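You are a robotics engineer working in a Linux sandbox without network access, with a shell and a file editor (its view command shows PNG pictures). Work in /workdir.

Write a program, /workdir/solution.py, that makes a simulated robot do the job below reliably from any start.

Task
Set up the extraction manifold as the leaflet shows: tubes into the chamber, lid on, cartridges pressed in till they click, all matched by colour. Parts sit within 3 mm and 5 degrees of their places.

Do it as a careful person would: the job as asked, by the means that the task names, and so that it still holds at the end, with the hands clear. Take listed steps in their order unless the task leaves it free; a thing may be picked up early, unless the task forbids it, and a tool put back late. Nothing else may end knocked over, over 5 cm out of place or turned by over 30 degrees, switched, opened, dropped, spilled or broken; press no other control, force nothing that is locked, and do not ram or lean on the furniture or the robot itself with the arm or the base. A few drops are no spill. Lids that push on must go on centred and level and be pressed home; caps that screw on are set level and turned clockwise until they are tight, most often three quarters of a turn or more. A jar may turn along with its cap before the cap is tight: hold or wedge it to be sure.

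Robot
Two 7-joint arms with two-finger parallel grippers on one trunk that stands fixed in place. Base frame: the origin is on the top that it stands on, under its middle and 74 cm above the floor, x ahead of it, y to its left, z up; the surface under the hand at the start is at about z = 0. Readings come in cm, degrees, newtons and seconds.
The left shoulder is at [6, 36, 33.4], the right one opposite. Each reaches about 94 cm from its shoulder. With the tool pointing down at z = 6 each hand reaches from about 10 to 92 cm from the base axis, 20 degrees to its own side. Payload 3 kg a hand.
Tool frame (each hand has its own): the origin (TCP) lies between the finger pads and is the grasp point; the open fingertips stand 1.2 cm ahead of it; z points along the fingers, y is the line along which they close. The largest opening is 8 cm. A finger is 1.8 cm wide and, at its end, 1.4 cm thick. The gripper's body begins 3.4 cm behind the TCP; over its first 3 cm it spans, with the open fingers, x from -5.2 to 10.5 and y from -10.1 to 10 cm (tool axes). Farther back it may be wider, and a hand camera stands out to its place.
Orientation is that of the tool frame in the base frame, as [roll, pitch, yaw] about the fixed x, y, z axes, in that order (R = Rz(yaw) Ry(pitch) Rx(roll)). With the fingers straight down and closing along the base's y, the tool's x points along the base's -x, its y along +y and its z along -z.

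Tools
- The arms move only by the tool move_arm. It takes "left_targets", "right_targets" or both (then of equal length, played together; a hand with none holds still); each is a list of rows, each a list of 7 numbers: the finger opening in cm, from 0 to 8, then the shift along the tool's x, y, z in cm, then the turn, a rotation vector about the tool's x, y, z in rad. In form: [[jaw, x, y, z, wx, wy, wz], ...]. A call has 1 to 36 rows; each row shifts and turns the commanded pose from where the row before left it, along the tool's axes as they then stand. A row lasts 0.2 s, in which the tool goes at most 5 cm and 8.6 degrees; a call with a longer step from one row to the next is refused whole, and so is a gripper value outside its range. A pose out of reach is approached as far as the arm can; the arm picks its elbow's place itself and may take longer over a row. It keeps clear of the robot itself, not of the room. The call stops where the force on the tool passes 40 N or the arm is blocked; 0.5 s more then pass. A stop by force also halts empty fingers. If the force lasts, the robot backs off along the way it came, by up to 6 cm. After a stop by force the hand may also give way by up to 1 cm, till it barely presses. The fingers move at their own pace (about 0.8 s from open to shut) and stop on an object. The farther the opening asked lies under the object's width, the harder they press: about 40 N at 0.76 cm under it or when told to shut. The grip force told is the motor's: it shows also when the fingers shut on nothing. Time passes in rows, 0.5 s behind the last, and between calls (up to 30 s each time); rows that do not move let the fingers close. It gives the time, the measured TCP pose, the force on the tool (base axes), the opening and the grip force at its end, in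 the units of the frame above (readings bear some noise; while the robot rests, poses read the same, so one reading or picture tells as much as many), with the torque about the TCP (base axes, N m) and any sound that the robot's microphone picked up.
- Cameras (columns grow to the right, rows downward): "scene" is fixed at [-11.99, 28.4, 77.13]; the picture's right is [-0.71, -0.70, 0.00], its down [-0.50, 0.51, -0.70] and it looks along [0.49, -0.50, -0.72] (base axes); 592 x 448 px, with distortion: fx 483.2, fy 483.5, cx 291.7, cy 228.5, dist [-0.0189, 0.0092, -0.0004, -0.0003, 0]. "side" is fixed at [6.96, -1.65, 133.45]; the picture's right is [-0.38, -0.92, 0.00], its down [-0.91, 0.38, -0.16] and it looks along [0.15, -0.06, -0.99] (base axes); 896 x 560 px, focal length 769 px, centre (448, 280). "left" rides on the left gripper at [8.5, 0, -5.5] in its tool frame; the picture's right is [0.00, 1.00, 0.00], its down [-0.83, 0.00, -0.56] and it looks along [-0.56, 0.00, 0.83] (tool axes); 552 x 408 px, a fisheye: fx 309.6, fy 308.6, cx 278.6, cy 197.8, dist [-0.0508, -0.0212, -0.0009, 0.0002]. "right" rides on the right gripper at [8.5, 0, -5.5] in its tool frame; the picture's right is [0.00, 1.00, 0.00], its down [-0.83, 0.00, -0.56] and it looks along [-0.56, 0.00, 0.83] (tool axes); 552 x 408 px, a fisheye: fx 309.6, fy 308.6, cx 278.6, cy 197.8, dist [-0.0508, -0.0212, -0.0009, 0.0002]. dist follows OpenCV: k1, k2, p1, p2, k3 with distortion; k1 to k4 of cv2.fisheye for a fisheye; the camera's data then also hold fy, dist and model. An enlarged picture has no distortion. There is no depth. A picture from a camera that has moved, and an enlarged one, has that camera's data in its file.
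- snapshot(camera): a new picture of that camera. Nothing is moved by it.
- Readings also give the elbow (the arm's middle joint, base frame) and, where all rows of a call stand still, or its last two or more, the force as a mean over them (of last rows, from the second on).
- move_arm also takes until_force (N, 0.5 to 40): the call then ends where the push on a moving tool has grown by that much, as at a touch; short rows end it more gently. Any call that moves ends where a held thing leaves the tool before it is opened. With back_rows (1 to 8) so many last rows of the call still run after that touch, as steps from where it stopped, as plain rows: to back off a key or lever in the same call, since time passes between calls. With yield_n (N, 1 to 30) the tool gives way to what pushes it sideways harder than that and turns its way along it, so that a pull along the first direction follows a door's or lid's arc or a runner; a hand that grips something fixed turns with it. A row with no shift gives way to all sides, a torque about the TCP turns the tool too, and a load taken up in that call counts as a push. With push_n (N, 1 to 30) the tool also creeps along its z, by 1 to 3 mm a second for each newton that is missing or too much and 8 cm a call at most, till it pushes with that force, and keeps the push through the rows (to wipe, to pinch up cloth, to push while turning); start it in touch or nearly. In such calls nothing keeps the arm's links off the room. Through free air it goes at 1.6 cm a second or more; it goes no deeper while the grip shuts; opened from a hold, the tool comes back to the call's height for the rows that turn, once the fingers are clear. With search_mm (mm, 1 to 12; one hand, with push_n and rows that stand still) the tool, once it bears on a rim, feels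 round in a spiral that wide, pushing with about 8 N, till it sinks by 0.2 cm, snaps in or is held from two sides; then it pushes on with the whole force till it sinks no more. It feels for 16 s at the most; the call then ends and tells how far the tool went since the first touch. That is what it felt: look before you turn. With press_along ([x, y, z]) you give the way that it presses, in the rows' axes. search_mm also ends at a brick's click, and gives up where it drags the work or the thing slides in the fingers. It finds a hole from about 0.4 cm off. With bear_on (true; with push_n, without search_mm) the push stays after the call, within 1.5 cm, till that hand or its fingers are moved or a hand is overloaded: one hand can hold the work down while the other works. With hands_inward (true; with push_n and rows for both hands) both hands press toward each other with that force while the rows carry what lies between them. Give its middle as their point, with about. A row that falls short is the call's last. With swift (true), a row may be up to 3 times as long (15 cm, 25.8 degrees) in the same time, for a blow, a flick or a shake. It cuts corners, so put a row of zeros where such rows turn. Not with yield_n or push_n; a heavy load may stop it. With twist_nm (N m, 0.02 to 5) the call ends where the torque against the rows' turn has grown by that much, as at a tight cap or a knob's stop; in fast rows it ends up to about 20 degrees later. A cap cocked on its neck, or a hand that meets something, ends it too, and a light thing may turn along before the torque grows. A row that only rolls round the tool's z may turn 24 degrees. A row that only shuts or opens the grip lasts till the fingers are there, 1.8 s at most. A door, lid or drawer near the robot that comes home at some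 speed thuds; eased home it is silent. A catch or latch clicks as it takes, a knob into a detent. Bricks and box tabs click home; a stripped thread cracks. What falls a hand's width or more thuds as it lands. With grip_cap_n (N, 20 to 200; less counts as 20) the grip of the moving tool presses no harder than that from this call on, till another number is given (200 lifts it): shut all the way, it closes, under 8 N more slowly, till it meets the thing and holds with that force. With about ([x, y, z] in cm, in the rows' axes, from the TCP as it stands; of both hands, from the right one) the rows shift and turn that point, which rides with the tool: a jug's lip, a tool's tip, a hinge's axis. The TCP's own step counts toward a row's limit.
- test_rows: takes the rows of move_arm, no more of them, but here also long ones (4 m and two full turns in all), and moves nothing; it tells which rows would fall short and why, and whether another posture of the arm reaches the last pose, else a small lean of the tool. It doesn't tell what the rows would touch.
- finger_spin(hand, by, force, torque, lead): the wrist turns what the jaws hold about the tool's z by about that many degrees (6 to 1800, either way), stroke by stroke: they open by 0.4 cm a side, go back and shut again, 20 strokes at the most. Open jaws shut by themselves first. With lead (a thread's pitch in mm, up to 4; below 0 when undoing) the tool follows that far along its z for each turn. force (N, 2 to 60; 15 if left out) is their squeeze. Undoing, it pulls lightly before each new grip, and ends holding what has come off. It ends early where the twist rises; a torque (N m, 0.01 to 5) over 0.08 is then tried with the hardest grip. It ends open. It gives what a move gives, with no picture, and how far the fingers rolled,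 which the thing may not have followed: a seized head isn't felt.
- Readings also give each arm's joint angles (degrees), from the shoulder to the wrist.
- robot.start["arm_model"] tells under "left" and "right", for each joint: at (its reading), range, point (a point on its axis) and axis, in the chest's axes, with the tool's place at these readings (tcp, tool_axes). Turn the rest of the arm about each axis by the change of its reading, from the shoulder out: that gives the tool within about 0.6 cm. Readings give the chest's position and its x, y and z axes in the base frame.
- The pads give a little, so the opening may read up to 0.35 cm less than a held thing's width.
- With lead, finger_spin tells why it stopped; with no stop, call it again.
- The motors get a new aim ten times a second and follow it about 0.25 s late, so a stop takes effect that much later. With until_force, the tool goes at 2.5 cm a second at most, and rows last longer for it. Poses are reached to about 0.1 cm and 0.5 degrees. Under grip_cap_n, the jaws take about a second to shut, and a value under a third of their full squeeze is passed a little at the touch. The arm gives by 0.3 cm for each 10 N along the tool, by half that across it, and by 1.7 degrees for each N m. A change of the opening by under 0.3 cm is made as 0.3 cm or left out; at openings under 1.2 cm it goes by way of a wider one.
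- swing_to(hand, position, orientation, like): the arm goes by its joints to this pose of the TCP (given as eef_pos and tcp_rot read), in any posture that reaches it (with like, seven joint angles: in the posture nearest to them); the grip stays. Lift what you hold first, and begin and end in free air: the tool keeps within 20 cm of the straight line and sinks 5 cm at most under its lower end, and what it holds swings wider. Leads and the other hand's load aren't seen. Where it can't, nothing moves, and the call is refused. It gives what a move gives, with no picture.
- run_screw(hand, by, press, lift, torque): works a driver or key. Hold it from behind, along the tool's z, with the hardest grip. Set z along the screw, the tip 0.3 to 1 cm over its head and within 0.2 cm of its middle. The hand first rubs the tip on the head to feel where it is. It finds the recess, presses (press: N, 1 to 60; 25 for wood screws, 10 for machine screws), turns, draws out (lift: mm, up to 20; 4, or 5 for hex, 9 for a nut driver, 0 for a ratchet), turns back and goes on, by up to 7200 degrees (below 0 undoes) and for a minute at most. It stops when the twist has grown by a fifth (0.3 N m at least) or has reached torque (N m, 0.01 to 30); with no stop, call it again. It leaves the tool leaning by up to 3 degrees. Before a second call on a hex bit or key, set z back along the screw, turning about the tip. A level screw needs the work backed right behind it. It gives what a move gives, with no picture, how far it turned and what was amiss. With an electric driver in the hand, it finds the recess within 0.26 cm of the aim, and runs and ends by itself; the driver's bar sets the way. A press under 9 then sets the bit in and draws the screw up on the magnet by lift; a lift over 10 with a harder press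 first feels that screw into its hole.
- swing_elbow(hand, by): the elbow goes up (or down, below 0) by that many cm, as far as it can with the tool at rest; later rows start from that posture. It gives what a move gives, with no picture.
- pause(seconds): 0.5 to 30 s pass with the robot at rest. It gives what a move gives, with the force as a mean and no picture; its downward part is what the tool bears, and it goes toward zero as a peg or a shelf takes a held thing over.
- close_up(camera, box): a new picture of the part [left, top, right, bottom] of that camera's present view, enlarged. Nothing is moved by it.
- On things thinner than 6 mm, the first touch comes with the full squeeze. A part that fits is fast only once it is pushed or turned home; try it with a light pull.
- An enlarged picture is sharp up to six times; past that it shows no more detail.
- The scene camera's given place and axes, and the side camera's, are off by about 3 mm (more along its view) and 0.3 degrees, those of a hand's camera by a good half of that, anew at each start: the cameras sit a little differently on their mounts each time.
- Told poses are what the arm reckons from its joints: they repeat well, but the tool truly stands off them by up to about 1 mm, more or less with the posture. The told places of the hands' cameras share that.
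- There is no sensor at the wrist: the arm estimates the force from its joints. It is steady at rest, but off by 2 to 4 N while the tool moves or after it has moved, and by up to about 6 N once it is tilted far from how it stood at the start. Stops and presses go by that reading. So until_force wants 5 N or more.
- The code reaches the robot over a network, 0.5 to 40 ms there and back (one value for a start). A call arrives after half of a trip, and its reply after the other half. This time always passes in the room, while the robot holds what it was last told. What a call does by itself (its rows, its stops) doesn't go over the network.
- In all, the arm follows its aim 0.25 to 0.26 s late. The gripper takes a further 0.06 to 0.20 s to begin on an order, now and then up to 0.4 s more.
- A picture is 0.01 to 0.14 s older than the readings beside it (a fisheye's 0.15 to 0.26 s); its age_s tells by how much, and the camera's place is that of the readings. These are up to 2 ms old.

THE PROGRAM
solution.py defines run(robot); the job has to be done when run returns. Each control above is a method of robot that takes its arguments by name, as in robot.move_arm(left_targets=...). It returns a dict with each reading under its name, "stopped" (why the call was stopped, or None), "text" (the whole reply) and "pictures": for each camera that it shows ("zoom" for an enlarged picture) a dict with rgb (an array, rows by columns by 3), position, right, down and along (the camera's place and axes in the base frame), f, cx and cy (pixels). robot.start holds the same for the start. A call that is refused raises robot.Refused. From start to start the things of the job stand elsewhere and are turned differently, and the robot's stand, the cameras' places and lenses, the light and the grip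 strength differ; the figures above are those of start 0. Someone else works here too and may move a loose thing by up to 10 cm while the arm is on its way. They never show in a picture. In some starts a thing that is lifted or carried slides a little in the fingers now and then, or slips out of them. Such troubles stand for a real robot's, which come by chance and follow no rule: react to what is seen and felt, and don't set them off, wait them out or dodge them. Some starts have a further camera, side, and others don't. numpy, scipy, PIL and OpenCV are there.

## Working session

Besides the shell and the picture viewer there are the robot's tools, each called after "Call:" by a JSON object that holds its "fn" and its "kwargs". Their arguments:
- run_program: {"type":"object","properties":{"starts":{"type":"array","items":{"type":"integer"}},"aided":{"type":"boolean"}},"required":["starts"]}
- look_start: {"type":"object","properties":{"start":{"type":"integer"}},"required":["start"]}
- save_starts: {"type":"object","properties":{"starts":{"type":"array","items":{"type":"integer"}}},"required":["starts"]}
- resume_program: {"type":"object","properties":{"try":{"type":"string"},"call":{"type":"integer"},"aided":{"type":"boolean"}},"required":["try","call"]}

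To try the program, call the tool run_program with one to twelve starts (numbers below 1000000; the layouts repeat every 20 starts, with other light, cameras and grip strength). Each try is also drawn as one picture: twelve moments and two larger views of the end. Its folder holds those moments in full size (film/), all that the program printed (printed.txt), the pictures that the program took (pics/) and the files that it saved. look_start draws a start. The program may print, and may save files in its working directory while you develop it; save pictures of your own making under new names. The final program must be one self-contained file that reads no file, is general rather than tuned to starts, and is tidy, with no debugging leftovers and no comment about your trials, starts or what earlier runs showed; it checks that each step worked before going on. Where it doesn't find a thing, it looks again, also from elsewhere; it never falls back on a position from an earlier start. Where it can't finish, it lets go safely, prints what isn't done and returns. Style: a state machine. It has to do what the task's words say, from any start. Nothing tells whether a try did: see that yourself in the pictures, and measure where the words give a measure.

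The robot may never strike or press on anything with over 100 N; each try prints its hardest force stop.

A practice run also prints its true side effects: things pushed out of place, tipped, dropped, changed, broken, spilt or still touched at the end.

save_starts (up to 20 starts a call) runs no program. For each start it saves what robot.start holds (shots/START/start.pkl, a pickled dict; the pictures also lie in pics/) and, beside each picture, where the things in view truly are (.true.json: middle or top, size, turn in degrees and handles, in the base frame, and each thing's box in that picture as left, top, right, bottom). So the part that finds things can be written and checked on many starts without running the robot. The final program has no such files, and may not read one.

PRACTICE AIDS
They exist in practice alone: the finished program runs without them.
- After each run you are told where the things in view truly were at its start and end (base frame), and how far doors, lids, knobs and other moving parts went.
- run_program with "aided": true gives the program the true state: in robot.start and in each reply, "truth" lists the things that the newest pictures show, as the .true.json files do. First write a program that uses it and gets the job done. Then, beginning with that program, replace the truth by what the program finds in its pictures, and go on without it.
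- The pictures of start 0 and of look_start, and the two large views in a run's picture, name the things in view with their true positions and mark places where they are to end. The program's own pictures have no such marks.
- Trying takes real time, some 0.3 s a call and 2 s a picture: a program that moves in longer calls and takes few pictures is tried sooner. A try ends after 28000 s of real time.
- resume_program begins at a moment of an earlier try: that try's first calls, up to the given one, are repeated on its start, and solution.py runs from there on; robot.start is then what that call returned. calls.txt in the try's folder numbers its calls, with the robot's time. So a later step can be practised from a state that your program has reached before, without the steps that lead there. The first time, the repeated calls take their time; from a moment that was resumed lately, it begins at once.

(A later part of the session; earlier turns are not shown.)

View /workdir/runs/043_start178/film.png

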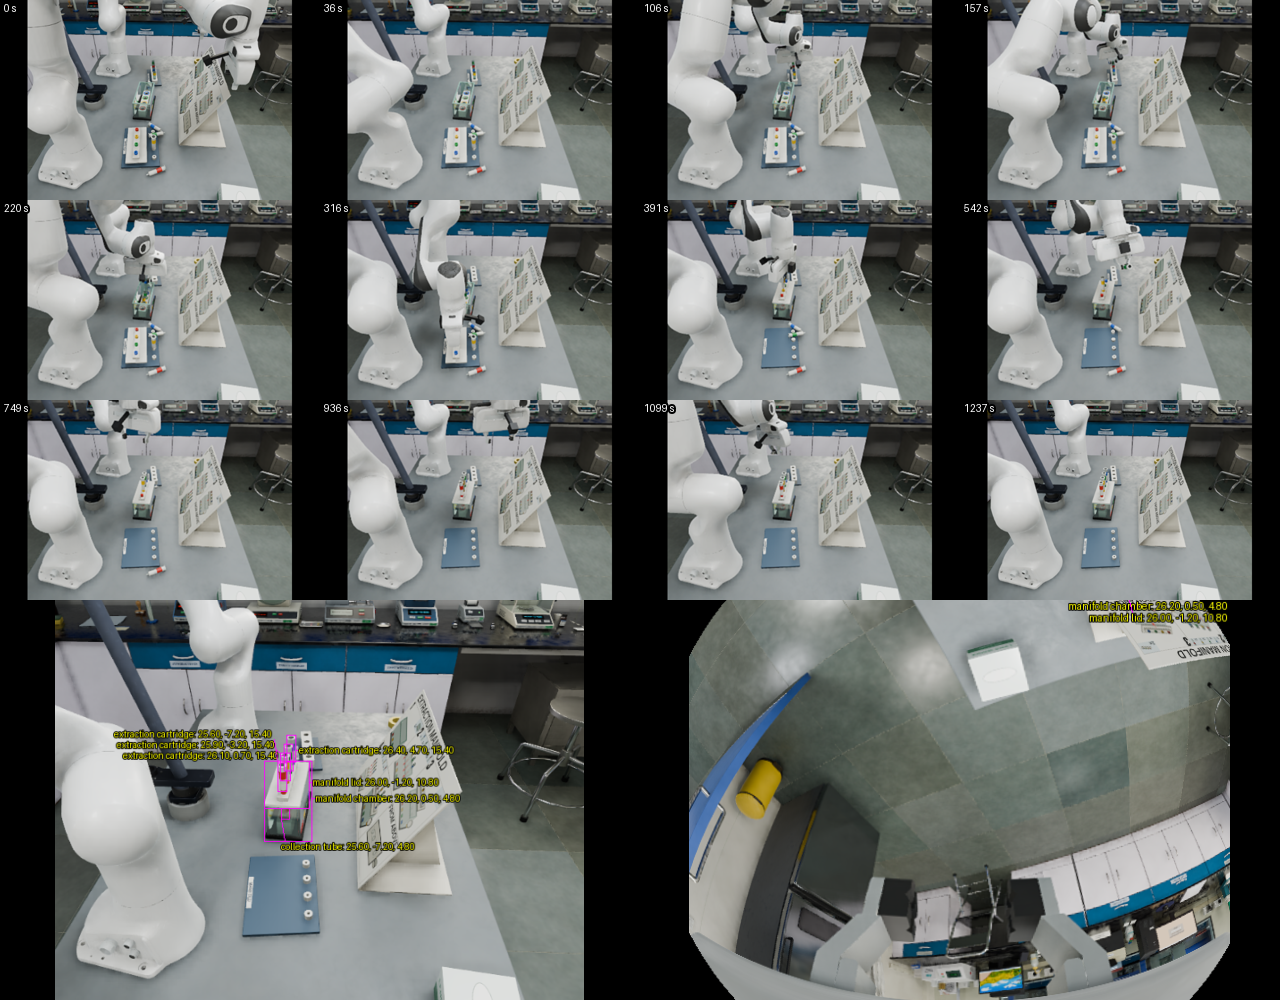

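```bash
cd /workdir && sed -n '828,875p;970,1090p' runs/043_start178/log.txt | cut -c1-200 | grep -v "^ *move\|^ *close_up" | head -150; cat src/i_plans.py
```

```text
  fit409 blue cartridge p[384, 387, 392] share 0.45 hits 96 moved 0.20/0.5 [41.14 29.99 0.83|z 0.488 0.872 -0.04|yaw -126.1] 
  fit410 blue cartridge p[384, 387, 392] share 0.43 hits 126 moved 0.05/0.8 [41.71 30.97 0.79|z 0.494 0.868 -0.05|yaw -125.2] 
   #393 t722 l  n8 {'until_force': 9} [41.71 30.91  1.47] F [0.0, -0.8, 0.7] w 2.82   
   #394 t724 l  n1 {'grip_cap_n': 20} [41.7  30.92  1.47] F [0.2, -0.9, 0.9] w 1.44   
   #395 t725 l  n1 {'grip_cap_n': 200} [41.7  30.92  1.47] F [0.1, -0.7, 0.8] w 1.41   
   #396 t727 l  n5  [41.72 30.91  4.45] F [1.3, -0.1, -0.4] w 1.41   
   #397 t730 l  n13  [41.77 31.05 22.55] F [1.8, 0.2, 1.2] w 0.0 q[33,-25,-27,160,-13,45,-103] stopped in row 13 (left hand): the held thing left the tool; the commanded pose is now the measured one t
!! TROUBLE fetch the blue cartridge slipped out of the fingers
== RECOVER blue cartridge #397 real 1029
   #398 t731 l  n4  [41.88 31.19 26.09] F [1.5, -0.2, -0.1] w 0.0   
   #399 t736 l  n20  [40.73 52.71 64.29] F [1.4, -0.6, -0.9] w 0.0 q[-7,-31,-12,105,-7,95,7]  
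  POSTURE want [ 19. -36. -26. 104. -18.  98.  17.] got [ -7. -31. -12. 105.  -7.  95.   7.] [40.79 52.75 64.27|z 0.175 0.062 -0.98|yaw -154.7] off 0.1/0
   #400 t737 l swing_to n0 {'hand': 'left', 'position': [40.79121294131291, 52.74681828568045, 64.27287503381149], 'orientation': [-178.9628619121481, 10.648021520105063, -154.74399891662415], 'like':
== SURVEY blue cartridge #400 real 1033
   #401 t741 r  n15  [ 23.96 -45.99  37.93] F [0.2, -1.3, 1.6] w 8.0 q[30,-88,-32,159,-34,106,-47]  
   #402 t742 r swing_elbow n0 {'hand': 'right', 'by': 7.604266894815019} [ 24.02 -46.03  38.  ] F [0.1, 0.0, 1.3] w 8.0 q[4,-76,-21,161,-21,94,-68]  
   #405 t746 r  n10  [ 24.02 -25.95  37.95] F [0.9, -2.4, 1.0] w 8.0 q[20,-70,6,162,6,88,-43]  
   #408 t749 r  n7  [24.07 -5.96 38.01] F [0.0, -2.2, 0.9] w 8.0   
  POSTURE want [ 55. -38.   3. 147.   2.  71.  -8.] got [ 25. -43.  28. 146.  20.  75. -24.] [24.00 -6.00 38.00|z 0.000 0.000 -1.00|yaw -115.0] off 0.1/0
   #411 t752 r  n8  [24.08 14.03 38.05] F [0.8, -2.0, 0.3] w 8.0 q[18,-7,50,116,6,68,1]  
  POSTURE want [ 67.  -5.   3. 117.   0.  68.   5.] got [ 18.  -7.  50. 116.   6.  68.   1.] [24.00 14.00 38.00|z 0.000 0.000 -1.00|yaw -115.0] off 0.1/0
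   #414 t759 r  n26  [ 40.75 -52.74  64.39] F [0.5, 0.2, 0.5] w 8.0 q[-20,-30,-4,105,-1,95,1]  
  POSTURE want [ 19. -36. -26. 104. -18.  98.  17.] got [-20. -30.  -4. 105.  -1.  95.   1.] [40.79 -52.73 64.27|z 0.175 -0.062 -0.98|yaw 154.7] off 0.1/0
   #415 t761 r swing_to n0 {'hand': 'right', 'position': [40.79121294131291, -52.72681828568045, 64.27287503381149], 'orientation': [178.9628619121481, 10.648021520105063, 154.74399891662415], 'like':
   #416 t764 l  n15  [23.88 45.93 38.11] F [2.0, -0.7, 0.5] w 8.0 q[29,-87,-32,158,-33,106,-48]  
   #417 t766 l swing_elbow n0 {'hand': 'left', 'by': 7.324803043968508} [23.89 45.93 38.11] F [1.1, -0.5, 0.2] w 8.0 q[4,-76,-21,161,-20,94,-68]  
   #420 t769 l  n10  [23.97 26.02 37.93] F [2.3, 0.4, 0.9] w 8.0 q[20,-71,6,162,6,88,-44]  
   #423 t772 l  n7  [24.09  5.94 37.98] F [1.0, 0.2, -0.2] w 8.0   
  POSTURE want [ 55. -38.   3. 147.   2.  71.  -8.] got [ 24. -43.  29. 146.  20.  75. -25.] [24.00 6.00 38.00|z 0.000 -0.000 -1.00|yaw 115.0] off 0.1/1
   #426 t776 l  n8  [ 24.04 -13.95  38.09] F [0.7, 0.2, 1.0] w 8.0 q[17,-8,51,117,6,68,1]  
  POSTURE want [ 67.  -5.   3. 117.   0.  68.   5.] got [ 17.  -8.  51. 117.   6.  68.   1.] [24.00 -14.00 38.00|z 0.000 -0.000 -1.00|yaw 115.0] off 0.1/0
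  read [404, 407, 410, 413, 419, 422, 425, 428] 10s
     chamber [26.08 -1.26 0.01|z 0.000 0.000 1.00|yaw 86.4]
     leaflet [42.25 -0.74 0.00|z 0.000 0.000 1.00|yaw -1.0]
     tray [26.69 -26.09 0.06|z -0.001 0.002 1.00|yaw -84.5]
     tube holder [28.82 27.40 0.01|z -0.002 -0.005 1.00|yaw 97.2]
     blue tube [26.47 4.73 8.56|z 0.000 0.000 1.00|yaw 86.4]
     green tube [26.21 0.74 8.56|z 0.000 0.000 1.00|yaw 86.4]
     yellow tube [25.96 -3.25 8.56|z 0.000 0.000 1.00|yaw 86.4]
     red tube [25.71 -7.25 8.57|z 0.000 0.000 1.00|yaw 86.4]
     lid [26.08 -1.25 9.13|z 0.001 0.001 1.00|yaw 86.1]
     blue cartridge [25.53 13.86 1.00|z -0.899 -0.437 0.01|yaw -143.9]
     green cartridge [26.23 0.75 19.18|z 0.001 0.001 1.00|yaw 86.1]
     yellow cartridge [25.95 -3.24 19.18|z 0.001 0.001 1.00|yaw 86.1]
     red cartridge [36.76 -36.20 1.11|z 0.909 0.415 0.03|yaw 18.7]
== CHOOSE blue cartridge #428 real 1073
  pick red cartridge right tilt 75 depth 5.7 open 2.3 regrip False [31.53 -38.59 1.58|z -0.212 -0.097 -0.97|yaw -155.5]
== INSPECT red cartridge #428 real 1079
   #492 t912 r  n3  [ 25.24 -12.22  24.2 ] F [-0.4, -0.8, -0.1] w 7.97   
  fit439 lid p[491, 494] share 0.94 hits 139 moved 0.05/0.2 [26.00 -1.22 9.00|z -0.001 -0.000 1.00|yaw 86.1] 
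  fit440 lid p[491, 494] share 0.93 hits 138 moved 0.02/0.5 [26.02 -1.22 9.00|z -0.009 -0.000 1.00|yaw 86.1] 
  fit441 red cartridge p[491, 494] share 0.87 hits 167 moved 0.11/0.1 [25.62 -7.18 19.06|z -0.008 0.000 1.00|yaw 86.1] 
== CHOOSE red cartridge #494 real 1239
!! TROUBLE choose the blue cartridge cannot be reached
== RECOVER blue cartridge #494 real 1241
   #495 t916 r  n4  [ 25.31 -12.23  27.76] F [0.2, -0.1, 0.1] w 7.97   
   #496 t921 r  n22  [ 40.71 -52.77  64.31] F [0.7, 1.1, -0.1] w 7.97 q[18,-36,-26,104,-17,98,17]  
== SURVEY blue cartridge #496 real 1246
   #497 t927 r  n24  [ 40.97 -46.11  37.92] F [1.4, -1.8, 2.5] w 7.97 q[48,-58,-48,142,-40,86,-89]  
   #498 t928 r swing_elbow n0 {'hand': 'right', 'by': 9.039851828408118} [ 40.99 -46.12  37.87] F [0.7, -0.4, 1.5] w 7.97 q[5,-37,-18,145,-12,71,-115]  
   #501 t932 r  n8  [ 40.92 -26.02  38.12] F [0.2, -1.0, 0.5] w 7.97 q[17,-35,-1,145,0,70,-94]  
   #504 t935 r  n8  [40.99 -5.99 37.97] F [-0.2, -0.9, 1.6] w 7.97 q[25,-18,14,130,5,67,-73]  
   #507 t938 r  n6  [40.98 14.1  37.94] F [0.1, -1.7, 1.6] w 7.97   
  POSTURE want [ 55.   9.  -0. 100.   0.  71. -55.] got [ 33.  10.  24.  99.  -4.  72. -52.] [41.00 14.00 38.00|z -0.000 0.000 -1.00|yaw -70.0] off 0.1/0
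   #510 t944 r  n24  [ 40.75 -52.77  64.13] F [0.9, 1.0, 0.5] w 7.97 q[-6,-32,-12,105,-6,95,6]  
  POSTURE want [ 19. -36. -26. 104. -18.  98.  17.] got [ -6. -32. -12. 105.  -6.  95.   6.] [40.79 -52.73 64.27|z 0.175 -0.062 -0.98|yaw 154.7] off 0.2/1
   #511 t946 r swing_to n0 {'hand': 'right', 'position': [40.79121294131291, -52.72681828568045, 64.27287503381149], 'orientation': [178.9628619121481, 10.648021520105063, 154.74399891662415], 'like':
   #512 t951 l  n24  [40.99 45.98 38.02] F [0.9, -0.6, 2.1] w 8.0 q[49,-58,-48,142,-40,87,-89]  
   #513 t953 l swing_elbow n0 {'hand': 'left', 'by': 9.359037033686526} [41.01 46.   38.04] F [1.6, -2.0, 0.3] w 8.0 q[6,-37,-19,144,-12,71,-115]  
   #516 t956 l  n8  [40.97 26.02 37.98] F [1.8, -0.1, 0.5] w 8.0 q[16,-35,0,145,0,70,-94]  
   #519 t959 l  n8  [40.93  5.99 37.99] F [1.7, -0.7, 0.6] w 8.0 q[25,-18,15,130,5,67,-73]  
   #522 t963 l  n6  [ 40.97 -13.99  37.94] F [3.1, -0.8, 0.9] w 8.0   
  POSTURE want [ 55.   9.  -0. 100.   0.  71. -55.] got [ 33.  10.  24. 100.  -4.  71. -52.] [41.00 -14.00 38.00|z -0.000 -0.000 -1.00|yaw 70.0] off 0.1/0
  read [500, 503, 506, 509, 515, 518, 521, 524] 10s
     chamber [26.08 -1.26 0.01|z 0.000 0.000 1.00|yaw 86.4]
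     leaflet [42.48 -1.48 0.00|z 0.000 0.000 1.00|yaw -2.0]
     tray [26.82 -26.19 0.03|z 0.002 0.002 1.00|yaw -84.5]
     tube holder [29.00 27.39 -0.09|z 0.003 -0.006 1.00|yaw 96.9]
     blue tube [26.47 4.73 8.56|z 0.000 0.000 1.00|yaw 86.4]
     green tube [26.21 0.74 8.56|z 0.000 0.000 1.00|yaw 86.4]
     yellow tube [25.96 -3.25 8.56|z 0.000 0.000 1.00|yaw 86.4]
     red tube [25.71 -7.25 8.57|z 0.000 0.000 1.00|yaw 86.4]
     lid [26.03 -1.32 9.06|z 0.001 0.002 1.00|yaw 86.2]
     blue cartridge [25.52 13.86 1.05|z -0.899 -0.436 0.04|yaw -152.1]
     green cartridge [26.17 0.70 19.10|z 0.001 0.002 1.00|yaw 86.2]
     yellow cartridge [25.90 -3.29 19.11|z 0.001 0.002 1.00|yaw 86.2]
     red cartridge [25.64 -7.29 19.12|z 0.001 0.002 1.00|yaw 86.2]
== CHOOSE blue cartridge #524 real 1287
!! TROUBLE choose the blue cartridge cannot be reached
== RECOVER blue cartridge #524 real 1289
   #525 t978 l  n4  [ 41.   -14.05  41.43] F [2.5, -0.9, 0.3] w 8.0   
   #526 t983 l  n24  [40.79 52.76 64.33] F [3.6, 0.0, 0.7] w 8.0 q[-7,-31,-12,104,-7,95,6]  
  POSTURE want [ 19. -36. -26. 104. -18.  98.  17.] got [ -7. -31. -12. 104.  -7.  95.   6.] [40.79 52.75 64.27|z 0.175 0.062 -0.98|yaw -154.7] off 0.1/0
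   #527 t984 l swing_to n0 {'hand': 'left', 'position': [40.79121294131291, 52.74681828568045, 64.27287503381149], 'orientation': [-178.9628619121481, 10.648021520105063, -154.74399891662415], 'like':
== SURVEY blue cartridge #527 real 1300
   #528 t989 r  n21  [ 33.89 -45.95  38.09] F [0.1, -1.1, 2.6] w 7.97 q[40,-70,-41,150,-38,93,-69]  
   #529 t991 r swing_elbow n0 {'hand': 'right', 'by': 10.104755618264313} [ 33.88 -45.95  38.07] F [-0.2, -0.2, 1.9] w 7.97 q[-3,-50,-13,153,-10,77,-99]  
   #532 t995 r  n10  [ 33.97 -25.9   38.03] F [-1.3, -1.5, 0.7] w 7.97 q[10,-49,8,153,6,76,-76]  
   #535 t998 r  n6  [34.06 -5.99 37.99] F [0.7, -1.5, 0.2] w 7.97   
  POSTURE want [ 44. -26.   2. 138.   1.  68. -44.] got [ 16. -29.  27. 138.  14.  70. -55.] [34.00 -6.00 38.00|z 0.000 0.000 -1.00|yaw -90.0] off 0.1/0
   #538 t1001 r  n7  [33.99 14.01 38.02] F [0.5, -1.3, 0.3] w 7.97   
  POSTURE want [ 54.   3.   7. 108.  -0.  69. -29.] got [ 19.   3.  42. 108.  -3.  69. -27.] [34.00 14.00 38.00|z 0.000 0.000 -1.00|yaw -90.0] off 0.0/0
   #541 t1007 r  n24  [ 40.9  -52.65  64.37] F [0.9, 0.3, 1.2] w 7.97 q[-20,-30,-4,104,-1,95,1]  
  POSTURE want [ 19. -36. -26. 104. -18.  98.  17.] got [-20. -30.  -4. 104.  -1.  95.   1.] [40.79 -52.73 64.27|z 0.175 -0.062 -0.98|yaw 154.7] off 0.2/0
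   #542 t1009 r swing_to n0 {'hand': 'right', 'position': [40.79121294131291, -52.72681828568045, 64.27287503381149], 'orientation': [178.9628619121481, 10.648021520105063, 154.74399891662415], 'like'
   #543 t1014 l  n21  [33.89 45.97 38.01] F [2.6, 0.1, -0.4] w 8.0 q[40,-70,-41,150,-38,93,-69]  
   #544 t1015 l swing_elbow n0 {'hand': 'left', 'by': 10.255551404142594} [33.9  45.96 38.06] F [1.2, 0.3, -0.1] w 8.0 q[-3,-50,-13,153,-11,77,-99]  
   #547 t1019 l  n10  [33.94 25.95 38.03] F [1.9, 1.9, 0.5] w 8.0 q[10,-49,8,153,6,76,-76]  
   #550 t1022 l  n6  [33.94  5.94 38.  ] F [1.6, 0.6, 0.1] w 8.0   
  POSTURE want [ 44. -26.   2. 138.   1.  68. -44.] got [ 16. -30.  27. 138.  14.  70. -55.] [34.00 6.00 38.00|z 0.000 -0.000 -1.00|yaw 90.0] off 0.1/0
   #553 t1025 l  n7  [ 33.95 -14.02  37.86] F [2.2, 0.2, 0.1] w 8.0   
  POSTURE want [ 54.   3.   7. 108.  -0.  69. -29.] got [ 20.   4.  42. 108.  -3.  69. -27.] [34.00 -14.00 38.00|z 0.000 -0.000 -1.00|yaw 90.0] off 0.2/0
  read [531, 534, 537, 540, 546, 549, 552, 555] 10s
     chamber [26.08 -1.26 0.01|z 0.000 0.000 1.00|yaw 86.4]
     leaflet [42.29 -0.74 0.00|z 0.000 0.000 1.00|yaw -1.0]
     tray [26.74 -26.15 0.04|z 0.001 0.002 1.00|yaw -84.5]
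     tube holder [28.89 27.38 -0.03|z 0.002 -0.006 1.00|yaw 97.0]
     blue tube [26.47 4.73 8.56|z 0.000 0.000 1.00|yaw 86.4]
     green tube [26.21 0.74 8.56|z 0.000 0.000 1.00|yaw 86.4]
     yellow tube [25.96 -3.25 8.56|z 0.000 0.000 1.00|yaw 86.4]
     red tube [25.71 -7.25 8.57|z 0.000 0.000 1.00|yaw 86.4]
     lid [26.06 -1.29 9.09|z -0.001 0.001 1.00|yaw 86.4]
     blue cartridge [25.54 13.87 1.00|z -0.901 -0.433 0.01|yaw -144.5]
     green cartridge [26.17 0.72 19.14|z -0.001 0.001 1.00|yaw 86.4]
     yellow cartridge [25.92 -3.28 19.14|z -0.001 0.001 1.00|yaw 86.4]
     red cartridge [25.67 -7.27 19.15|z -0.001 0.001 1.00|yaw 86.4]
== CHOOSE blue cartridge #555 real 1342
  pick blue cartridge left tilt 105 depth 4.4 open 2.3 regrip False [29.57 15.66 1.71|z -0.315 0.035 -0.95|yaw 28.3]
== INSPECT blue cartridge #555 real 1346
   #556 t1043 l  n16  [33.15 11.09 24.43] F [0.9, -1.6, 0.3] w 8.0 q[13,-16,25,147,18,66,-127]  
  POSTURE want [  37.  -15.    1.  147.   11.   64. -121.] got [  13.  -16.   25.  147.   18.   66. -127.] [33.11 11.06 24.40|z -0.315 0.035 -0.95|yaw 28.3] off 0.1/0
   #559 t1046 l  n3  [28.87 19.96 26.1 ] F [1.8, -2.8, 0.4] w 8.0   
  fit442 blue cartridge p[558, 561] share 0.89 hits 142 moved 0.07/1.9 [25.51 13.93 1.03|z -0.901 -0.431 0.04|yaw -152.0] 
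  fit443 blue cartridge p[558, 561] share 0.51 hits 74 moved 0.20/5.2 [26.47 14.37 1.12|z -0.890 -0.437 0.13|yaw -153.5] 
  fit444 blue cartridge p[558, 561] share 0.43 hits 63 moved 0.23/0.2 [29.23 15.71 0.84|z 0.901 0.433 -0.04|yaw -151.9] 
  fit445 blue cartridge p[558, 561] share 0.43 hits 88 moved 0.06/0.9 [29.85 16.01 0.77|z 0.899 0.434 -0.06|yaw -152.6] 
  fit446 tray p[558, 561] share 0.00 hits 0 moved 0.00/0.0 [26.74 -26.15 0.00|z 0.000 0.000 1.00|yaw -84.5] 
  fit447 tray p[558, 561] share 0.00 hits 0 moved 0.00/0.0 [26.74 -26.15 0.00|z 0.000 0.000 1.00|yaw 95.5] 
  pick blue cartridge right tilt 102 depth 3.7 open 4.8 regrip True [28.85 15.52 1.52|z -0.107 -0.236 -0.97|yaw 65.6]
== FETCH blue cartridge #561 real 1361
   #562 t1055 l  n26  [40.78 52.9  64.24] F [1.9, 0.5, -0.2] w 8.0 q[-46,-31,12,104,9,96,-8]  
  POSTURE want [ 19. -36. -26. 104. -18.  98.  17.] got [-46. -31.  12. 104.   9.  96.  -8.] [40.79 52.75 64.27|z 0.175 0.062 -0.98|yaw -154.7] off 0.2/0
   #563 t1057 l swing_to n0 {'hand': 'left', 'position': [40.79121294131291, 52.74681828568045, 64.27287503381149], 'orientation': [-178.9628619121481, 10.648021520105063, -154.74399891662415], 'like'
   #564 t1065 r  n36  [ 51.67 -10.22  46.47] F [0.4, 0.0, 0.2] w 4.77 q[55,-6,-21,106,-10,82,-89]  
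   #565 t1072 r  n30  [29.32 16.1  22.41] F [0.8, -1.9, 1.0] w 4.77 q[69,19,-4,107,1,69,-180]  
   #567 t1079 r  n35 {'until_force': 9} [29.02 16.19  5.04] F [0.2, 0.0, 1.8] w 4.77   
  fit448 blue cartridge p[558, 561, 569] share 0.77 hits 165 moved 0.05/0.4 [25.53 13.92 1.03|z -0.901 -0.433 0.04|yaw -151.6] 
  fit449 blue cartridge p[558, 561, 569] share 0.45 hits 88 moved 0.21/6.0 [26.48 14.36 1.15|z -0.888 -0.437 0.14|yaw -153.4] 
  fit450 blue cartridge p[558, 561, 569] share 0.42 hits 80 moved 0.20/0.7 [28.86 15.53 0.91|z 0.901 0.433 -0.02|yaw -150.2] 
  fit451 blue cartridge p[558, 561, 569] share 0.39 hits 100 moved 0.10/1.9 [29.85 16.01 0.75|z 0.898 0.435 -0.07|yaw -152.8] 


# --------------------------------------------------------------------------- planning

LEANS = (0, 10, -10, 20, -20, 30, -30, -40)
RUN_UP, HEADROOM, STAND_OFF = 2.5, 2.0, 6.0
REGRIP_COST, SKEW_COST = 7.0, 9.0
SKEWS = (20, 3.6, (1.0, 2.1, 3.2, 4.3, 5.4)), (40, 4.8, (1.7, 2.7, 3.7, 4.7)), (55, 6.6, (2.6, 3.8))

Pick = collections.namedtuple('Pick', 'arm part grip opening width regrip')


def cheapest(options, surcharge=lambda option: 0):
    """The cheapest of the (cost, option) pairs, once the options' surcharges are added."""
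    best = np.inf, None
    for cost, option in sorted(options, key=lambda pair: pair[0]):
        if cost >= best[0]:
            break
        cost += surcharge(option)
        if cost < best[0]:
            best = cost, option
    return best


def crowding(skins, poses, solids, daring=0.0):
    """A cost that grows as the skins, at these poses, come near to the solids.

    Daring counts as so much more room; for any skin but the palm's, a third of it.
    """
    rooms = {}
    for skin, pose in itertools.product(skins, poses):
        points, more = apply(pose, skin), daring if skin is PALM_SKIN else daring / 3
        for solid in near(solids, points, 1.0):
            rooms[solid] = min(rooms.get(solid, 1.0), solid.distance(points).min() + more)
            if rooms[solid] < 0.05:
                return np.inf
    return sum(0.4 / room - 0.4 for room in rooms.values())


def leaning(lean):
    return (lean / 16) ** 2


def from_the_top(grip):
    return grip[2, 2] < -0.7


def upright_grips(part):
    """Cost and grip of the ways to hold a part from the top, at all leans of the hand."""
    return [(cost + leaning(lean), grip) for lean in LEANS for cost, grip in part.top_grips(lean)]


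def lying_grips(rod):
    """Cost, grip, opening and width of the ways to take a lying rod from above."""
    above = np.degrees(np.arctan2(-rod.pose[2, 1], -rod.pose[2, 0]))
    for roll, side, back in itertools.product(range(-30, 31, 10), (1, -1), (0.5, 0.65, 0.8)):
        spun = turn('z', above + roll + 90 - 90 * side)
        cost = leaning(roll) + 20 * (back - 0.5) ** 2
        for depth, tilt, opening in itertools.product(
                (1.2, 1.8, 2.4, 3.0, 3.7, 4.2, 4.8, 5.4, 5.9), (75, 90, 105), (2.8, 2.3)):
            grip = drawn_back(spun @ pointing_down((0, 0, -depth), 0, side * tilt), back)
            more = leaning(tilt - 90) / 2 + min(1.0, (depth - 4.6) ** 2 / 2) + 2 * (2.8 - opening)
            yield cost + more, grip, opening, rod.WIDTH
        endways = spun @ pointing_down((0, 0, -rod.LENGTH / 2), 0, side * 90) @ turn('z', 90)
        yield cost + 3, drawn_back(endways, back), 8.0, rod.LENGTH


def skewed_grips(rod, obstacles):
    """Likewise for a rod in a tight place: the pads come down askew and swing it round."""
    for (skew, opening, depths), way in itertools.product(SKEWS, (1, -1)):
        for point in (apply(rod.pose, [0, 0, -depth]) for depth in depths):
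            swung = flat(*point, way * skew) @ shift(*-point) @ rod.pose
            if clearance(apply(raised(swung, 1.0), rod.skin), obstacles) < 0:
                continue
            for side, lean in itertools.product((90, -90), (0, 15, -15, 30, -30, -45)):
                tool = pointing_down(point + 0.6 * UP, yaw_of(swung @ turn('y', side)), lean)
                cost = SKEW_COST + leaning(skew / 2) + leaning(lean / 2)
                yield cost, inv(rod.pose) @ tool, opening, rod.WIDTH


class Planner:
    """Chooses which hand takes a part and how, and how it is handed over and put in."""

    def __init__(self, bench, arms):
        self.bench, self.arms = bench, arms
        self.shunned = []
        self.daring = 0.0

    def shun(self, arm, tool):
        """Notes a pose that went badly, so that others are preferred."""
        self.shunned.append((arm, tool))

    def dare(self):
        """Allows a tighter way to a part that has none; the slow approach ends at a touch."""
        self.daring = min(0.8, self.daring + 0.27)

    def other(self, arm):
        return self.arms[1 - self.arms.index(arm)]

    def aloft(self, pose, skin):
        """The pose raised so far that the skin passes over all loose things."""
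        lowest = apply(pose, skin)[:, 2].min()
        return raised(pose, max(0.0, self.bench.deck() + HEADROOM - lowest))

    def strain(self, arm, tool, lift):
        """How awkward it is to reach a pose from that far above."""
        posture, strain = arm.kinematics.solve(tool)
        if posture is not None:
            housing = arm.kinematics.chain(posture)[2]
            strain += crowding([WRIST_SKIN], [housing], self.bench.bodies())
        for height in (lift / 2, lift):
            if strain < np.inf:
                strain = max(strain, arm.kinematics.solve(raised(tool, height))[1])
        for other, pose in self.shunned:
            if other is arm and np.hypot(*(pose - tool)[:2, 3]) < 3:
                strain += 1 + 1.5 * (tilt_between(pose, tool) < 6) + 3 * (gap(pose, tool)[1] < 20)
        return strain

    def taking(self, pick, obstacles):
        """The cost of bringing the hand to a part, shutting it and lifting."""
        tool = pick.part.pose @ pick.grip
        start = drawn_back(tool, RUN_UP)
        way_in = [tool, drawn_back(tool, RUN_UP / 2), *(raised(start, z) for z in (0, 3, 7))]
        cost = crowding([finger_skin(pick.opening), PALM_SKIN], way_in, obstacles, self.daring)
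        if cost < np.inf:
            cost += crowding([finger_skin(pick.width)], [tool, raised(tool, 2)], obstacles,
                             self.daring) / 3
        if cost < np.inf:
            cost += self.strain(pick.arm, tool, self.bench.deck() + HEADROOM + 7 - tool[2, 3])
        return cost

    def placing(self, arm, part, held):
        """The cost of putting a held part in, and the best spin of it about its own axis."""
        seat = self.bench.seat(part)
        obstacles = self.bench.obstacles(part)
        lift = self.bench.deck() + HEADROOM - apply(seat, part.skin)[:, 2].min()

        def surcharge(spin):
            tool = seat @ turn('z', spin) @ inv(held)
            cost = crowding([finger_skin(part.OPEN_TO_LEAVE), PALM_SKIN],
                            [raised(tool, z) for z in (-part.SINK, 1, 3)], obstacles)
            along_the_row = unit(tool[:2, 0]) @ seat[:2, 0]
            cost += 4 * along_the_row ** 4 * isinstance(part, Cartridge)
            return cost + self.strain(arm, tool, lift) if cost < np.inf else cost

        def detour(spin):
            return gap(arm.pose, seat @ turn('z', spin) @ inv(held))[1] / 200 * (arm.part is part)

        return cheapest([(detour(spin), spin) for spin in part.SPINS], surcharge)

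    def direct(self, arm, part):
        """The best way for one hand to take a part from the top and put it in."""
        best, obstacles = (np.inf, None), self.bench.obstacles(part)
        for cost, grip in upright_grips(part):
            if cost < best[0]:
                cost += 0.3 * arm.parked + self.placing(arm, part, inv(grip))[0]
                picks = [(cost + more, Pick(arm, part, turn('z', spin) @ grip, opening, part.WIDTH,
                                            False))
                         for more, opening in ((0, part.OPEN_TO_TAKE), (5, part.OPEN_TO_LEAVE))
                         for spin in part.SPINS]
                picks = [pair for pair in picks if pair[0] < best[0]]
                best = cheapest([best, cheapest(picks, lambda pick: self.taking(pick, obstacles))])
        return best

    def receiving(self, arm, rod):
        """The cost and the grip with which a hand best takes a rod over and puts it in."""
        return cheapest(upright_grips(rod), lambda grip: self.placing(arm, rod, inv(grip))[0])

    def meeting(self, giver, rod, held, grip):
        """The cost of handing a rod over, and the giver's and the taker's poses for it."""
        taker = self.other(giver)
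        giving_hand = PALM + finger_solids(rod.WIDTH)
        offsets = [held @ turn('z', spin) @ grip for spin in range(0, 360, 30)]
        offsets = [(crowding([finger_skin(rod.OPEN_TO_TAKE), finger_skin(rod.WIDTH), PALM_SKIN],
                             [offset, drawn_back(offset, RUN_UP)], giving_hand), offset)
                   for offset in offsets]
        if min(cost for cost, _ in offsets) == np.inf:
            return np.inf, None
        height, side = self.bench.deck() + HEADROOM + 7, np.sign(held[0, 2])
        options = []
        for x, y, yaw, slant in itertools.product((27, 35), (-9, 0, 9), (-30, 0, 30), (30, 45, 60)):
            giving = pointing_down((x, y, height), yaw + 90 * side * giver.side, -side * slant)
            options.append((self.openness(giver, giving), giving))
        meetings = []
        for cost, giving in sorted(options, key=lambda pair: pair[0])[:8]:
            cost, taking = cheapest([(cost + more, giving @ offset) for more, offset in offsets],
                                    lambda pose: self.openness(taker, pose))
            meetings.append((cost, (giving, taking)))
        return cheapest(meetings)

    def openness(self, arm, tool):
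        """The strain of working at a pose in free air; endless where things are near."""
        poses = tool, drawn_back(tool, STAND_OFF)
        strain = max(arm.kinematics.solve(pose)[1] for pose in poses)
        points = np.vstack([apply(pose, PALM_SKIN) for pose in poses])
        clear = strain < np.inf and clearance(points, self.bench.obstacles()) > HEADROOM
        return strain if clear else np.inf

    def lying(self, rod):
        """The best way to take a lying rod: to hand it over, or else to regrip it elsewhere."""
        obstacles = near(self.bench.obstacles(rod), rod.pose[None, :3, 3], 22)
        receiving = {arm: self.receiving(self.other(arm), rod) for arm in self.arms}

        @functools.cache
        def onward(arm, depth, tilt):
            cost, grip = receiving[arm]
            held = inv(drawn_back(pointing_down((0, 0, -depth), 0, tilt), 0.6))
            return cost + self.meeting(arm, rod, held, grip)[0] if cost < np.inf else cost

        def surcharge(pick):
            cost = self.taking(pick, obstacles)
            if cost == np.inf or pick.regrip:
                return cost
            mouth = inv(pick.grip)[:3, 2]
            tilt = np.degrees(np.arctan2(-mouth[0], -mouth[2]))
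            return cost + onward(pick.arm, round(-pick.grip[2, 3] * 2) / 2, round(tilt))

        options, grips = [], [*lying_grips(rod), *skewed_grips(rod, obstacles)]
        for (cost, grip, opening, width), arm in itertools.product(grips, self.arms):
            options.append((cost + REGRIP_COST, Pick(arm, rod, grip, opening, width, True)))
            if opening < rod.OPEN_TO_TAKE and grip[2, 3] < -3.3:
                options.append((cost, Pick(arm, rod, grip, opening, width, False)))
        return cheapest(options, surcharge)

    def pick(self, part):
        """The cost of the best way to fetch a part, and that way."""
        if part.pose[2, 2] > 0.8:
            return cheapest([self.direct(arm, part) for arm in self.arms])
        return self.lying(part) if isinstance(part, Rod) else (np.inf, None)

    def viewpoint(self, part):
        """A hand and a pose from which a part's seat is seen well, across the row."""
        seat, skin = self.bench.seat(part), hand_skin(8.0)
        options = []
        for arm, side, off in itertools.product(self.arms, (90, -90), (0, 20, -20, 40, -40)):
            pose = self.aloft(pointing_down(seat[:3, 3], yaw_of(seat) + side + off), skin)
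            cost = leaning(off / 2) + 3 * arm.parked + gap(arm.pose, pose)[1] / 120
            cost += crowding([skin], [pose], self.bench.leaflet.body())
            options.append((cost + arm.kinematics.solve(pose)[1], (arm, pose)))
        return cheapest(options)[1]

    def clear_spot(self, arm):
        """A tool pose at which the held part touches the bench, with room to take it anew."""
        attitude, skin = np.eye(4), arm.skin()
        if from_the_top(inv(arm.held)):
            attitude[:3, :3] = arm.held[:3, :3].T
        else:
            attitude[:3, :3] = Rotation.align_vectors(
                [[1, 0, 0], UP], [arm.held[:3, 2], -UP], [1000, 1])[0].as_matrix()
            anew = pointing_down(apply(attitude @ arm.held, [0, 0, -4.6]) + 0.6 * UP)
            skin = np.vstack([skin, apply(inv(attitude) @ anew, hand_skin(arm.part.OPEN_TO_TAKE))])
        height = -apply(attitude, arm.skin())[:, 2].min()
        obstacles = self.bench.obstacles(arm.part)[1:]
        places = np.array(list(itertools.product(range(18, 43, 2), range(-42, 43, 2))))
        order = np.argsort(np.linalg.norm(places - arm.pose[:2, 3], axis=1) + abs(places[:, 1]) / 2)
        for room in (2.0, 1.0):
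            for x, y in places[order]:
                if clearance(np.array([x, y, 0.5]), obstacles, 5) < room + 1.5:
                    continue
                for tool in (flat(x, y, height, yaw) @ attitude for yaw in range(0, 360, 30)):
                    if (clearance(apply(tool, skin), obstacles) > room
                            and self.strain(arm, tool, self.bench.deck() + HEADROOM) < 2):
                        return tool
        return None
```

```bash
cd /workdir && cat src/a_geometry.py src/b_arm.py src/c_solids.py
```

```text
"""Sets up the extraction manifold: tubes into the chamber, lid on, cartridges clicked in.

Everything is found with the two hand cameras, by fitting the outlines of the parts to the
pictures. Lengths are in cm, angles in degrees, poses are 4 x 4 matrices.
"""
import collections
import contextlib
import enum
import functools
import itertools

import cv2
import numpy as np
from scipy.ndimage import gaussian_filter1d
from scipy.spatial.transform import Rotation

# --------------------------------------------------------------------------- geometry

UP = np.array([0.0, 0.0, 1.0])


def turn(axis, angle):
    """Rotation about one axis; an array of angles gives an array of poses."""
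    a = np.radians(np.asarray(angle, float))
    i, j, k = {'x': (0, 1, 2), 'y': (1, 2, 0), 'z': (2, 0, 1)}[axis]
    pose = np.zeros(a.shape + (4, 4))
    pose[..., i, i] = pose[..., 3, 3] = 1
    pose[..., j, j] = pose[..., k, k] = np.cos(a)
    pose[..., k, j] = np.sin(a)
    pose[..., j, k] = -np.sin(a)
    return pose


def shift(x, y, z):
    pose = np.eye(4)
    pose[:3, 3] = x, y, z
    return pose


def inv(pose):
    return np.linalg.inv(pose)


def apply(pose, points):
    return np.asarray(points, float) @ pose[:3, :3].T + pose[:3, 3]


def unit(v):
    return v / (np.linalg.norm(v, axis=-1, keepdims=True) + 1e-12)


def twist(step):
    """The pose made of a shift and a rotation vector."""
    pose = shift(*step[:3])
    pose[:3, :3] = Rotation.from_rotvec(step[3:]).as_matrix()
    return pose


def step_between(a, b):
    """Shift and rotation vector that lead from a to b, in the axes of a."""
    d = inv(a) @ b
    return np.r_[d[:3, 3], Rotation.from_matrix(d[:3, :3]).as_rotvec()]


def gap(a, b):
    """Distance and angle between two poses."""
    step = step_between(a, b)
    return np.linalg.norm(step[:3]), np.degrees(np.linalg.norm(step[3:]))


def blend(a, b, t):
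    return a @ twist(step_between(a, b) * t)


def flat(x, y, z, yaw):
    return shift(x, y, z) @ turn('z', yaw)


def yaw_of(pose):
    return np.degrees(np.arctan2(pose[1, 0], pose[0, 0]))


def pointing_down(point, yaw=0.0, lean=0.0):
    """A tool pose; at yaw 0 its camera is toward -x, and a lean lowers the camera's side."""
    return flat(*point, yaw) @ turn('y', 180 - lean)


def raised(pose, height):
    return shift(0, 0, height) @ pose


def drawn_back(pose, distance):
    return pose @ shift(0, 0, -distance)


def tilt_between(a, b):
    """The angle between the z axes of two poses."""
    return np.degrees(np.arccos(np.clip(a[:3, 2] @ b[:3, 2], -1, 1)))


# --------------------------------------------------------------------------- the arms

UPPER_ARM = np.array([8.25, 0.0, 31.6])
FOREARM = np.array([-8.25, 0.0, 38.4])
WRIST_TO_TOOL = np.array([-8.8, 0.0, 20.7])
# At rest the shoulder is turned inward, which lets the other hand reach past its housing.
RESTING = np.array([19.0, -36.0, -26.0, 104.0, -18.0, 98.0, 17.0])


class Kinematics:
    """Forward and inverse kinematics of one arm."""

    def __init__(self, start, hand):
        model = start['arm_model'][hand]
        self.side = 1 if hand == 'left' else -1
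        self.signs = np.where(np.arange(7) % 2, 1, -self.side)
        self.shoulder = np.add(start['chest position'], model['point'][0])
        self.low, self.high = np.array(model['range']).T

    @staticmethod
    def upper_arm(q):
        return turn('z', q[..., 0]) @ turn('y', q[..., 1]) @ turn('z', q[..., 2])

    def chain(self, joints):
        """The tool's pose, the elbow's place, and the pose of the wrist's housing."""
        q = np.asarray(joints) * self.signs
        upper = self.upper_arm(q)
        fore = upper @ turn('y', q[..., 3])
        rolled = fore @ turn('z', q[..., 4])
        hand = rolled @ turn('y', q[..., 5])
        elbow = self.shoulder + upper[..., :3, :3] @ UPPER_ARM
        wrist = elbow + fore[..., :3, :3] @ FOREARM
        pose, housing = hand @ turn('z', q[..., 6]), rolled @ turn('x', 90 * self.side)
        pose[..., :3, 3] = wrist + hand[..., :3, :3] @ WRIST_TO_TOOL
        housing[..., :3, 3] = wrist
        return pose, elbow, housing

    def postures(self, pose):
        """All sets of joint angles for a pose, sampled along the last joint."""
        q7 = np.arange(self.low[6], self.high[6], 1.0) * self.signs[6]
        hand = (pose @ turn('z', -q7))[:, :3, :3]
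        reach = pose[:3, 3] - hand @ WRIST_TO_TOOL - self.shoulder
        a, b = np.linalg.norm(UPPER_ARM), np.linalg.norm(FOREARM)
        bend = ((reach ** 2).sum(1) - a * a - b * b) / (2 * a * b)
        straight = np.arctan2(*UPPER_ARM[::2]) - np.arctan2(*FOREARM[::2])
        q4 = np.degrees(straight + np.arccos(np.clip(bend, -1, 1)))
        in_fore = turn('y', -q4)[:, :3, :3] @ UPPER_ARM + FOREARM
        in_hand = np.einsum('nji,nj->ni', hand, reach)
        sine = -in_hand[:, 1] / in_fore[:, 0]
        ok = (np.abs(bend) < 1) & (np.abs(sine) < 1)
        hand, q4, q7, in_fore, in_hand = hand[ok], q4[ok], q7[ok], in_fore[ok], in_hand[ok]
        roll = np.degrees(np.arcsin(sine[ok]))
        found = []
        for q5 in (roll, (360 - roll) % 360 - 180):
            q6 = np.degrees(np.arctan2(in_fore[:, 0] * np.cos(np.radians(q5)), in_fore[:, 2])
                            - np.arctan2(in_hand[:, 0], in_hand[:, 2]))
            q6 = (q6 + 107) % 360 - 107
            upper = hand @ (turn('y', -q6) @ turn('z', -q5) @ turn('y', -q4))[:, :3, :3]
            for s in (1, -1):
                q1 = np.degrees(np.arctan2(s * upper[:, 1, 2], s * upper[:, 0, 2]))
                q2 = s * np.degrees(np.arccos(np.clip(upper[:, 2, 2], -1, 1)))
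                q3 = np.degrees(np.arctan2(s * upper[:, 2, 1], -s * upper[:, 2, 0]))
                found.append(np.stack([q1, q2, q3, q4, q5, q6, q7], 1) * self.signs)
        found = np.vstack(found)
        return found[((found > self.low) & (found < self.high)).all(1)]

    def strain(self, q):
        """How awkward a posture is: twisted, near a joint's end or nearly stretched out."""
        room = np.minimum(q - self.low, self.high - q)
        room[..., 3] = np.minimum(room[..., 3], (q[..., 3] - 30) / 1.5)
        tight = (np.maximum(0, 1 - room / 18) ** 2).sum(-1)
        elbow = self.shoulder + self.upper_arm(q * self.signs)[..., :3, :3] @ UPPER_ARM
        barred = (room.min(-1) < 3) | (np.abs(q[..., 4]) > 110) | (self.side * elbow[..., 1] < 5)
        return (q[..., 2] / 45) ** 2 + (q[..., 4] / 110) ** 2 + 4 * tight + 100 * barred

    def solve(self, pose, near=None):
        """The easiest posture for a pose and its strain, which grows across the trunk too."""
        q = self.postures(pose)
        strain = self.strain(q) + (max(0.0, -self.side * pose[1, 3] - 8) / 20) ** 2
        q, strain = q[strain < 6], strain[strain < 6]
        if not len(q):
            return None, np.inf
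        best = np.argmin(strain if near is None else strain + (((q - near) / 200) ** 2).sum(1))
        return q[best], strain[best]


# --------------------------------------------------------------------------- solids

class Solid:
    """A box, or with a radius a cylinder along its z."""

    def __init__(self, pose, half, radius=0.0):
        self.pose, self.back, self.half, self.radius = pose, inv(pose), np.array(half), radius
        self.extent = self.half + [radius, radius, 0]
        span = np.abs(pose[:3, :3]) @ self.extent
        self.low, self.high = pose[:3, 3] - span, pose[:3, 3] + span

    def moved(self, pose):
        return Solid(pose @ self.pose, self.half, self.radius)

    def own_distance(self, local):
        q = np.abs(local) - self.half
        across = (np.hypot(np.maximum(q[..., 0], 0), np.maximum(q[..., 1], 0))
                  + np.minimum(np.maximum(q[..., 0], q[..., 1]), 0) - self.radius)
        return (np.hypot(np.maximum(across, 0), np.maximum(q[..., 2], 0))
                + np.minimum(np.maximum(across, q[..., 2]), 0))

    def distance(self, points):
        return self.own_distance(apply(self.back, points))

    def hides(self, eye, points, margin=0.0):
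        """Which of the points lie behind this solid, seen from the eye."""
        origin = apply(self.back, eye)
        ray = apply(self.back, points) - origin + 1e-9
        ends = (np.array([-1, 1])[:, None, None] * (self.extent + margin) - origin) / ray
        enter, leave = np.maximum(ends.min(0).max(1), 0), np.minimum(ends.max(0).min(1), 1)
        hit = enter < leave
        if self.radius and hit.any():
            nearest = -(ray[:, :2] @ origin[:2]) / (ray[:, :2] ** 2).sum(1)
            spot = origin[:2] + np.clip(nearest, enter, leave)[:, None] * ray[:, :2]
            hit &= np.hypot(*spot.T) < self.radius + margin
        return hit

    def skin(self, spacing):
        """Points all over the surface."""
        axes = [np.linspace(-e, e, int(np.ceil(2 * e / spacing)) + 1) for e in self.extent]
        grid = np.stack(np.meshgrid(*axes), -1).reshape(-1, 3)
        grid = grid[np.isclose(np.abs(grid), self.extent).any(1)]
        if self.radius:
            grid[:, :2] /= np.maximum(1, np.hypot(*grid[:, :2].T) / self.radius)[:, None]
        return apply(self.pose, grid)


def box(x, y, z):
    """A box by its spans along the three axes."""
    spans = np.array([x, y, z], float)
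    return Solid(shift(*spans.mean(1)), np.ptp(spans, axis=1) / 2)


def cylinder(radius, low, high, x=0.0, y=0.0):
    return Solid(shift(x, y, (low + high) / 2), (0, 0, (high - low) / 2), radius)


def placed(solids, pose):
    return [solid.moved(pose) for solid in solids]


def near(solids, points, margin):
    """The solids that may come within the margin of the points."""
    low, high = points.min(0) - margin, points.max(0) + margin
    return [solid for solid in solids if (solid.low < high).all() and (solid.high > low).all()]


def clearance(points, solids, enough=3.0):
    """The least distance from the points to the solids, as far as it is under 'enough'."""
    points = np.atleast_2d(points)
    return min([enough] + [solid.distance(points).min() for solid in near(solids, points, enough)])


def finger_solids(opening):
    solids = []
    for side in (1, -1):
        finger = shift(0, side * opening / 2, 0) @ turn('z', 90 - 90 * side)
        slope = shift(0, 1.42, -0.3) @ turn('x', 30)
        solids += placed([box((-0.9, 0.9), (0, 1.42), (-0.55, 1.2)),
                          box((-1.0, 1.0), (-0.8, 0), (-3.4, 0)).moved(slope)], finger)
    return solids


PALM = [box((-2.5, 2.5), (-10.1, 10.1), (-11.5, -3.4)),
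        box((-5.3, -2.4), (-1.8, 1.8), (-8.6, -4.2)),
        box((2.4, 10.7), (-1.8, 1.8), (-9.6, -4.1)),
        cylinder(4.8, -24, -11.5),
        box((-3, 3), (0, 9.2), (-15.5, -11.5))]
PALM_SKIN = np.vstack([solid.skin(1.3 if solid.pose[2, 3] > -10 else 2.5) for solid in PALM])
WRIST_SKIN = cylinder(6.0, -5.5, 13).skin(1.5)


@functools.cache
def finger_skin(opening):
    return np.vstack([solid.skin(0.45) for solid in finger_solids(opening)])


def hand_skin(opening):
    return np.vstack([PALM_SKIN, finger_skin(round(opening, 1))])
```

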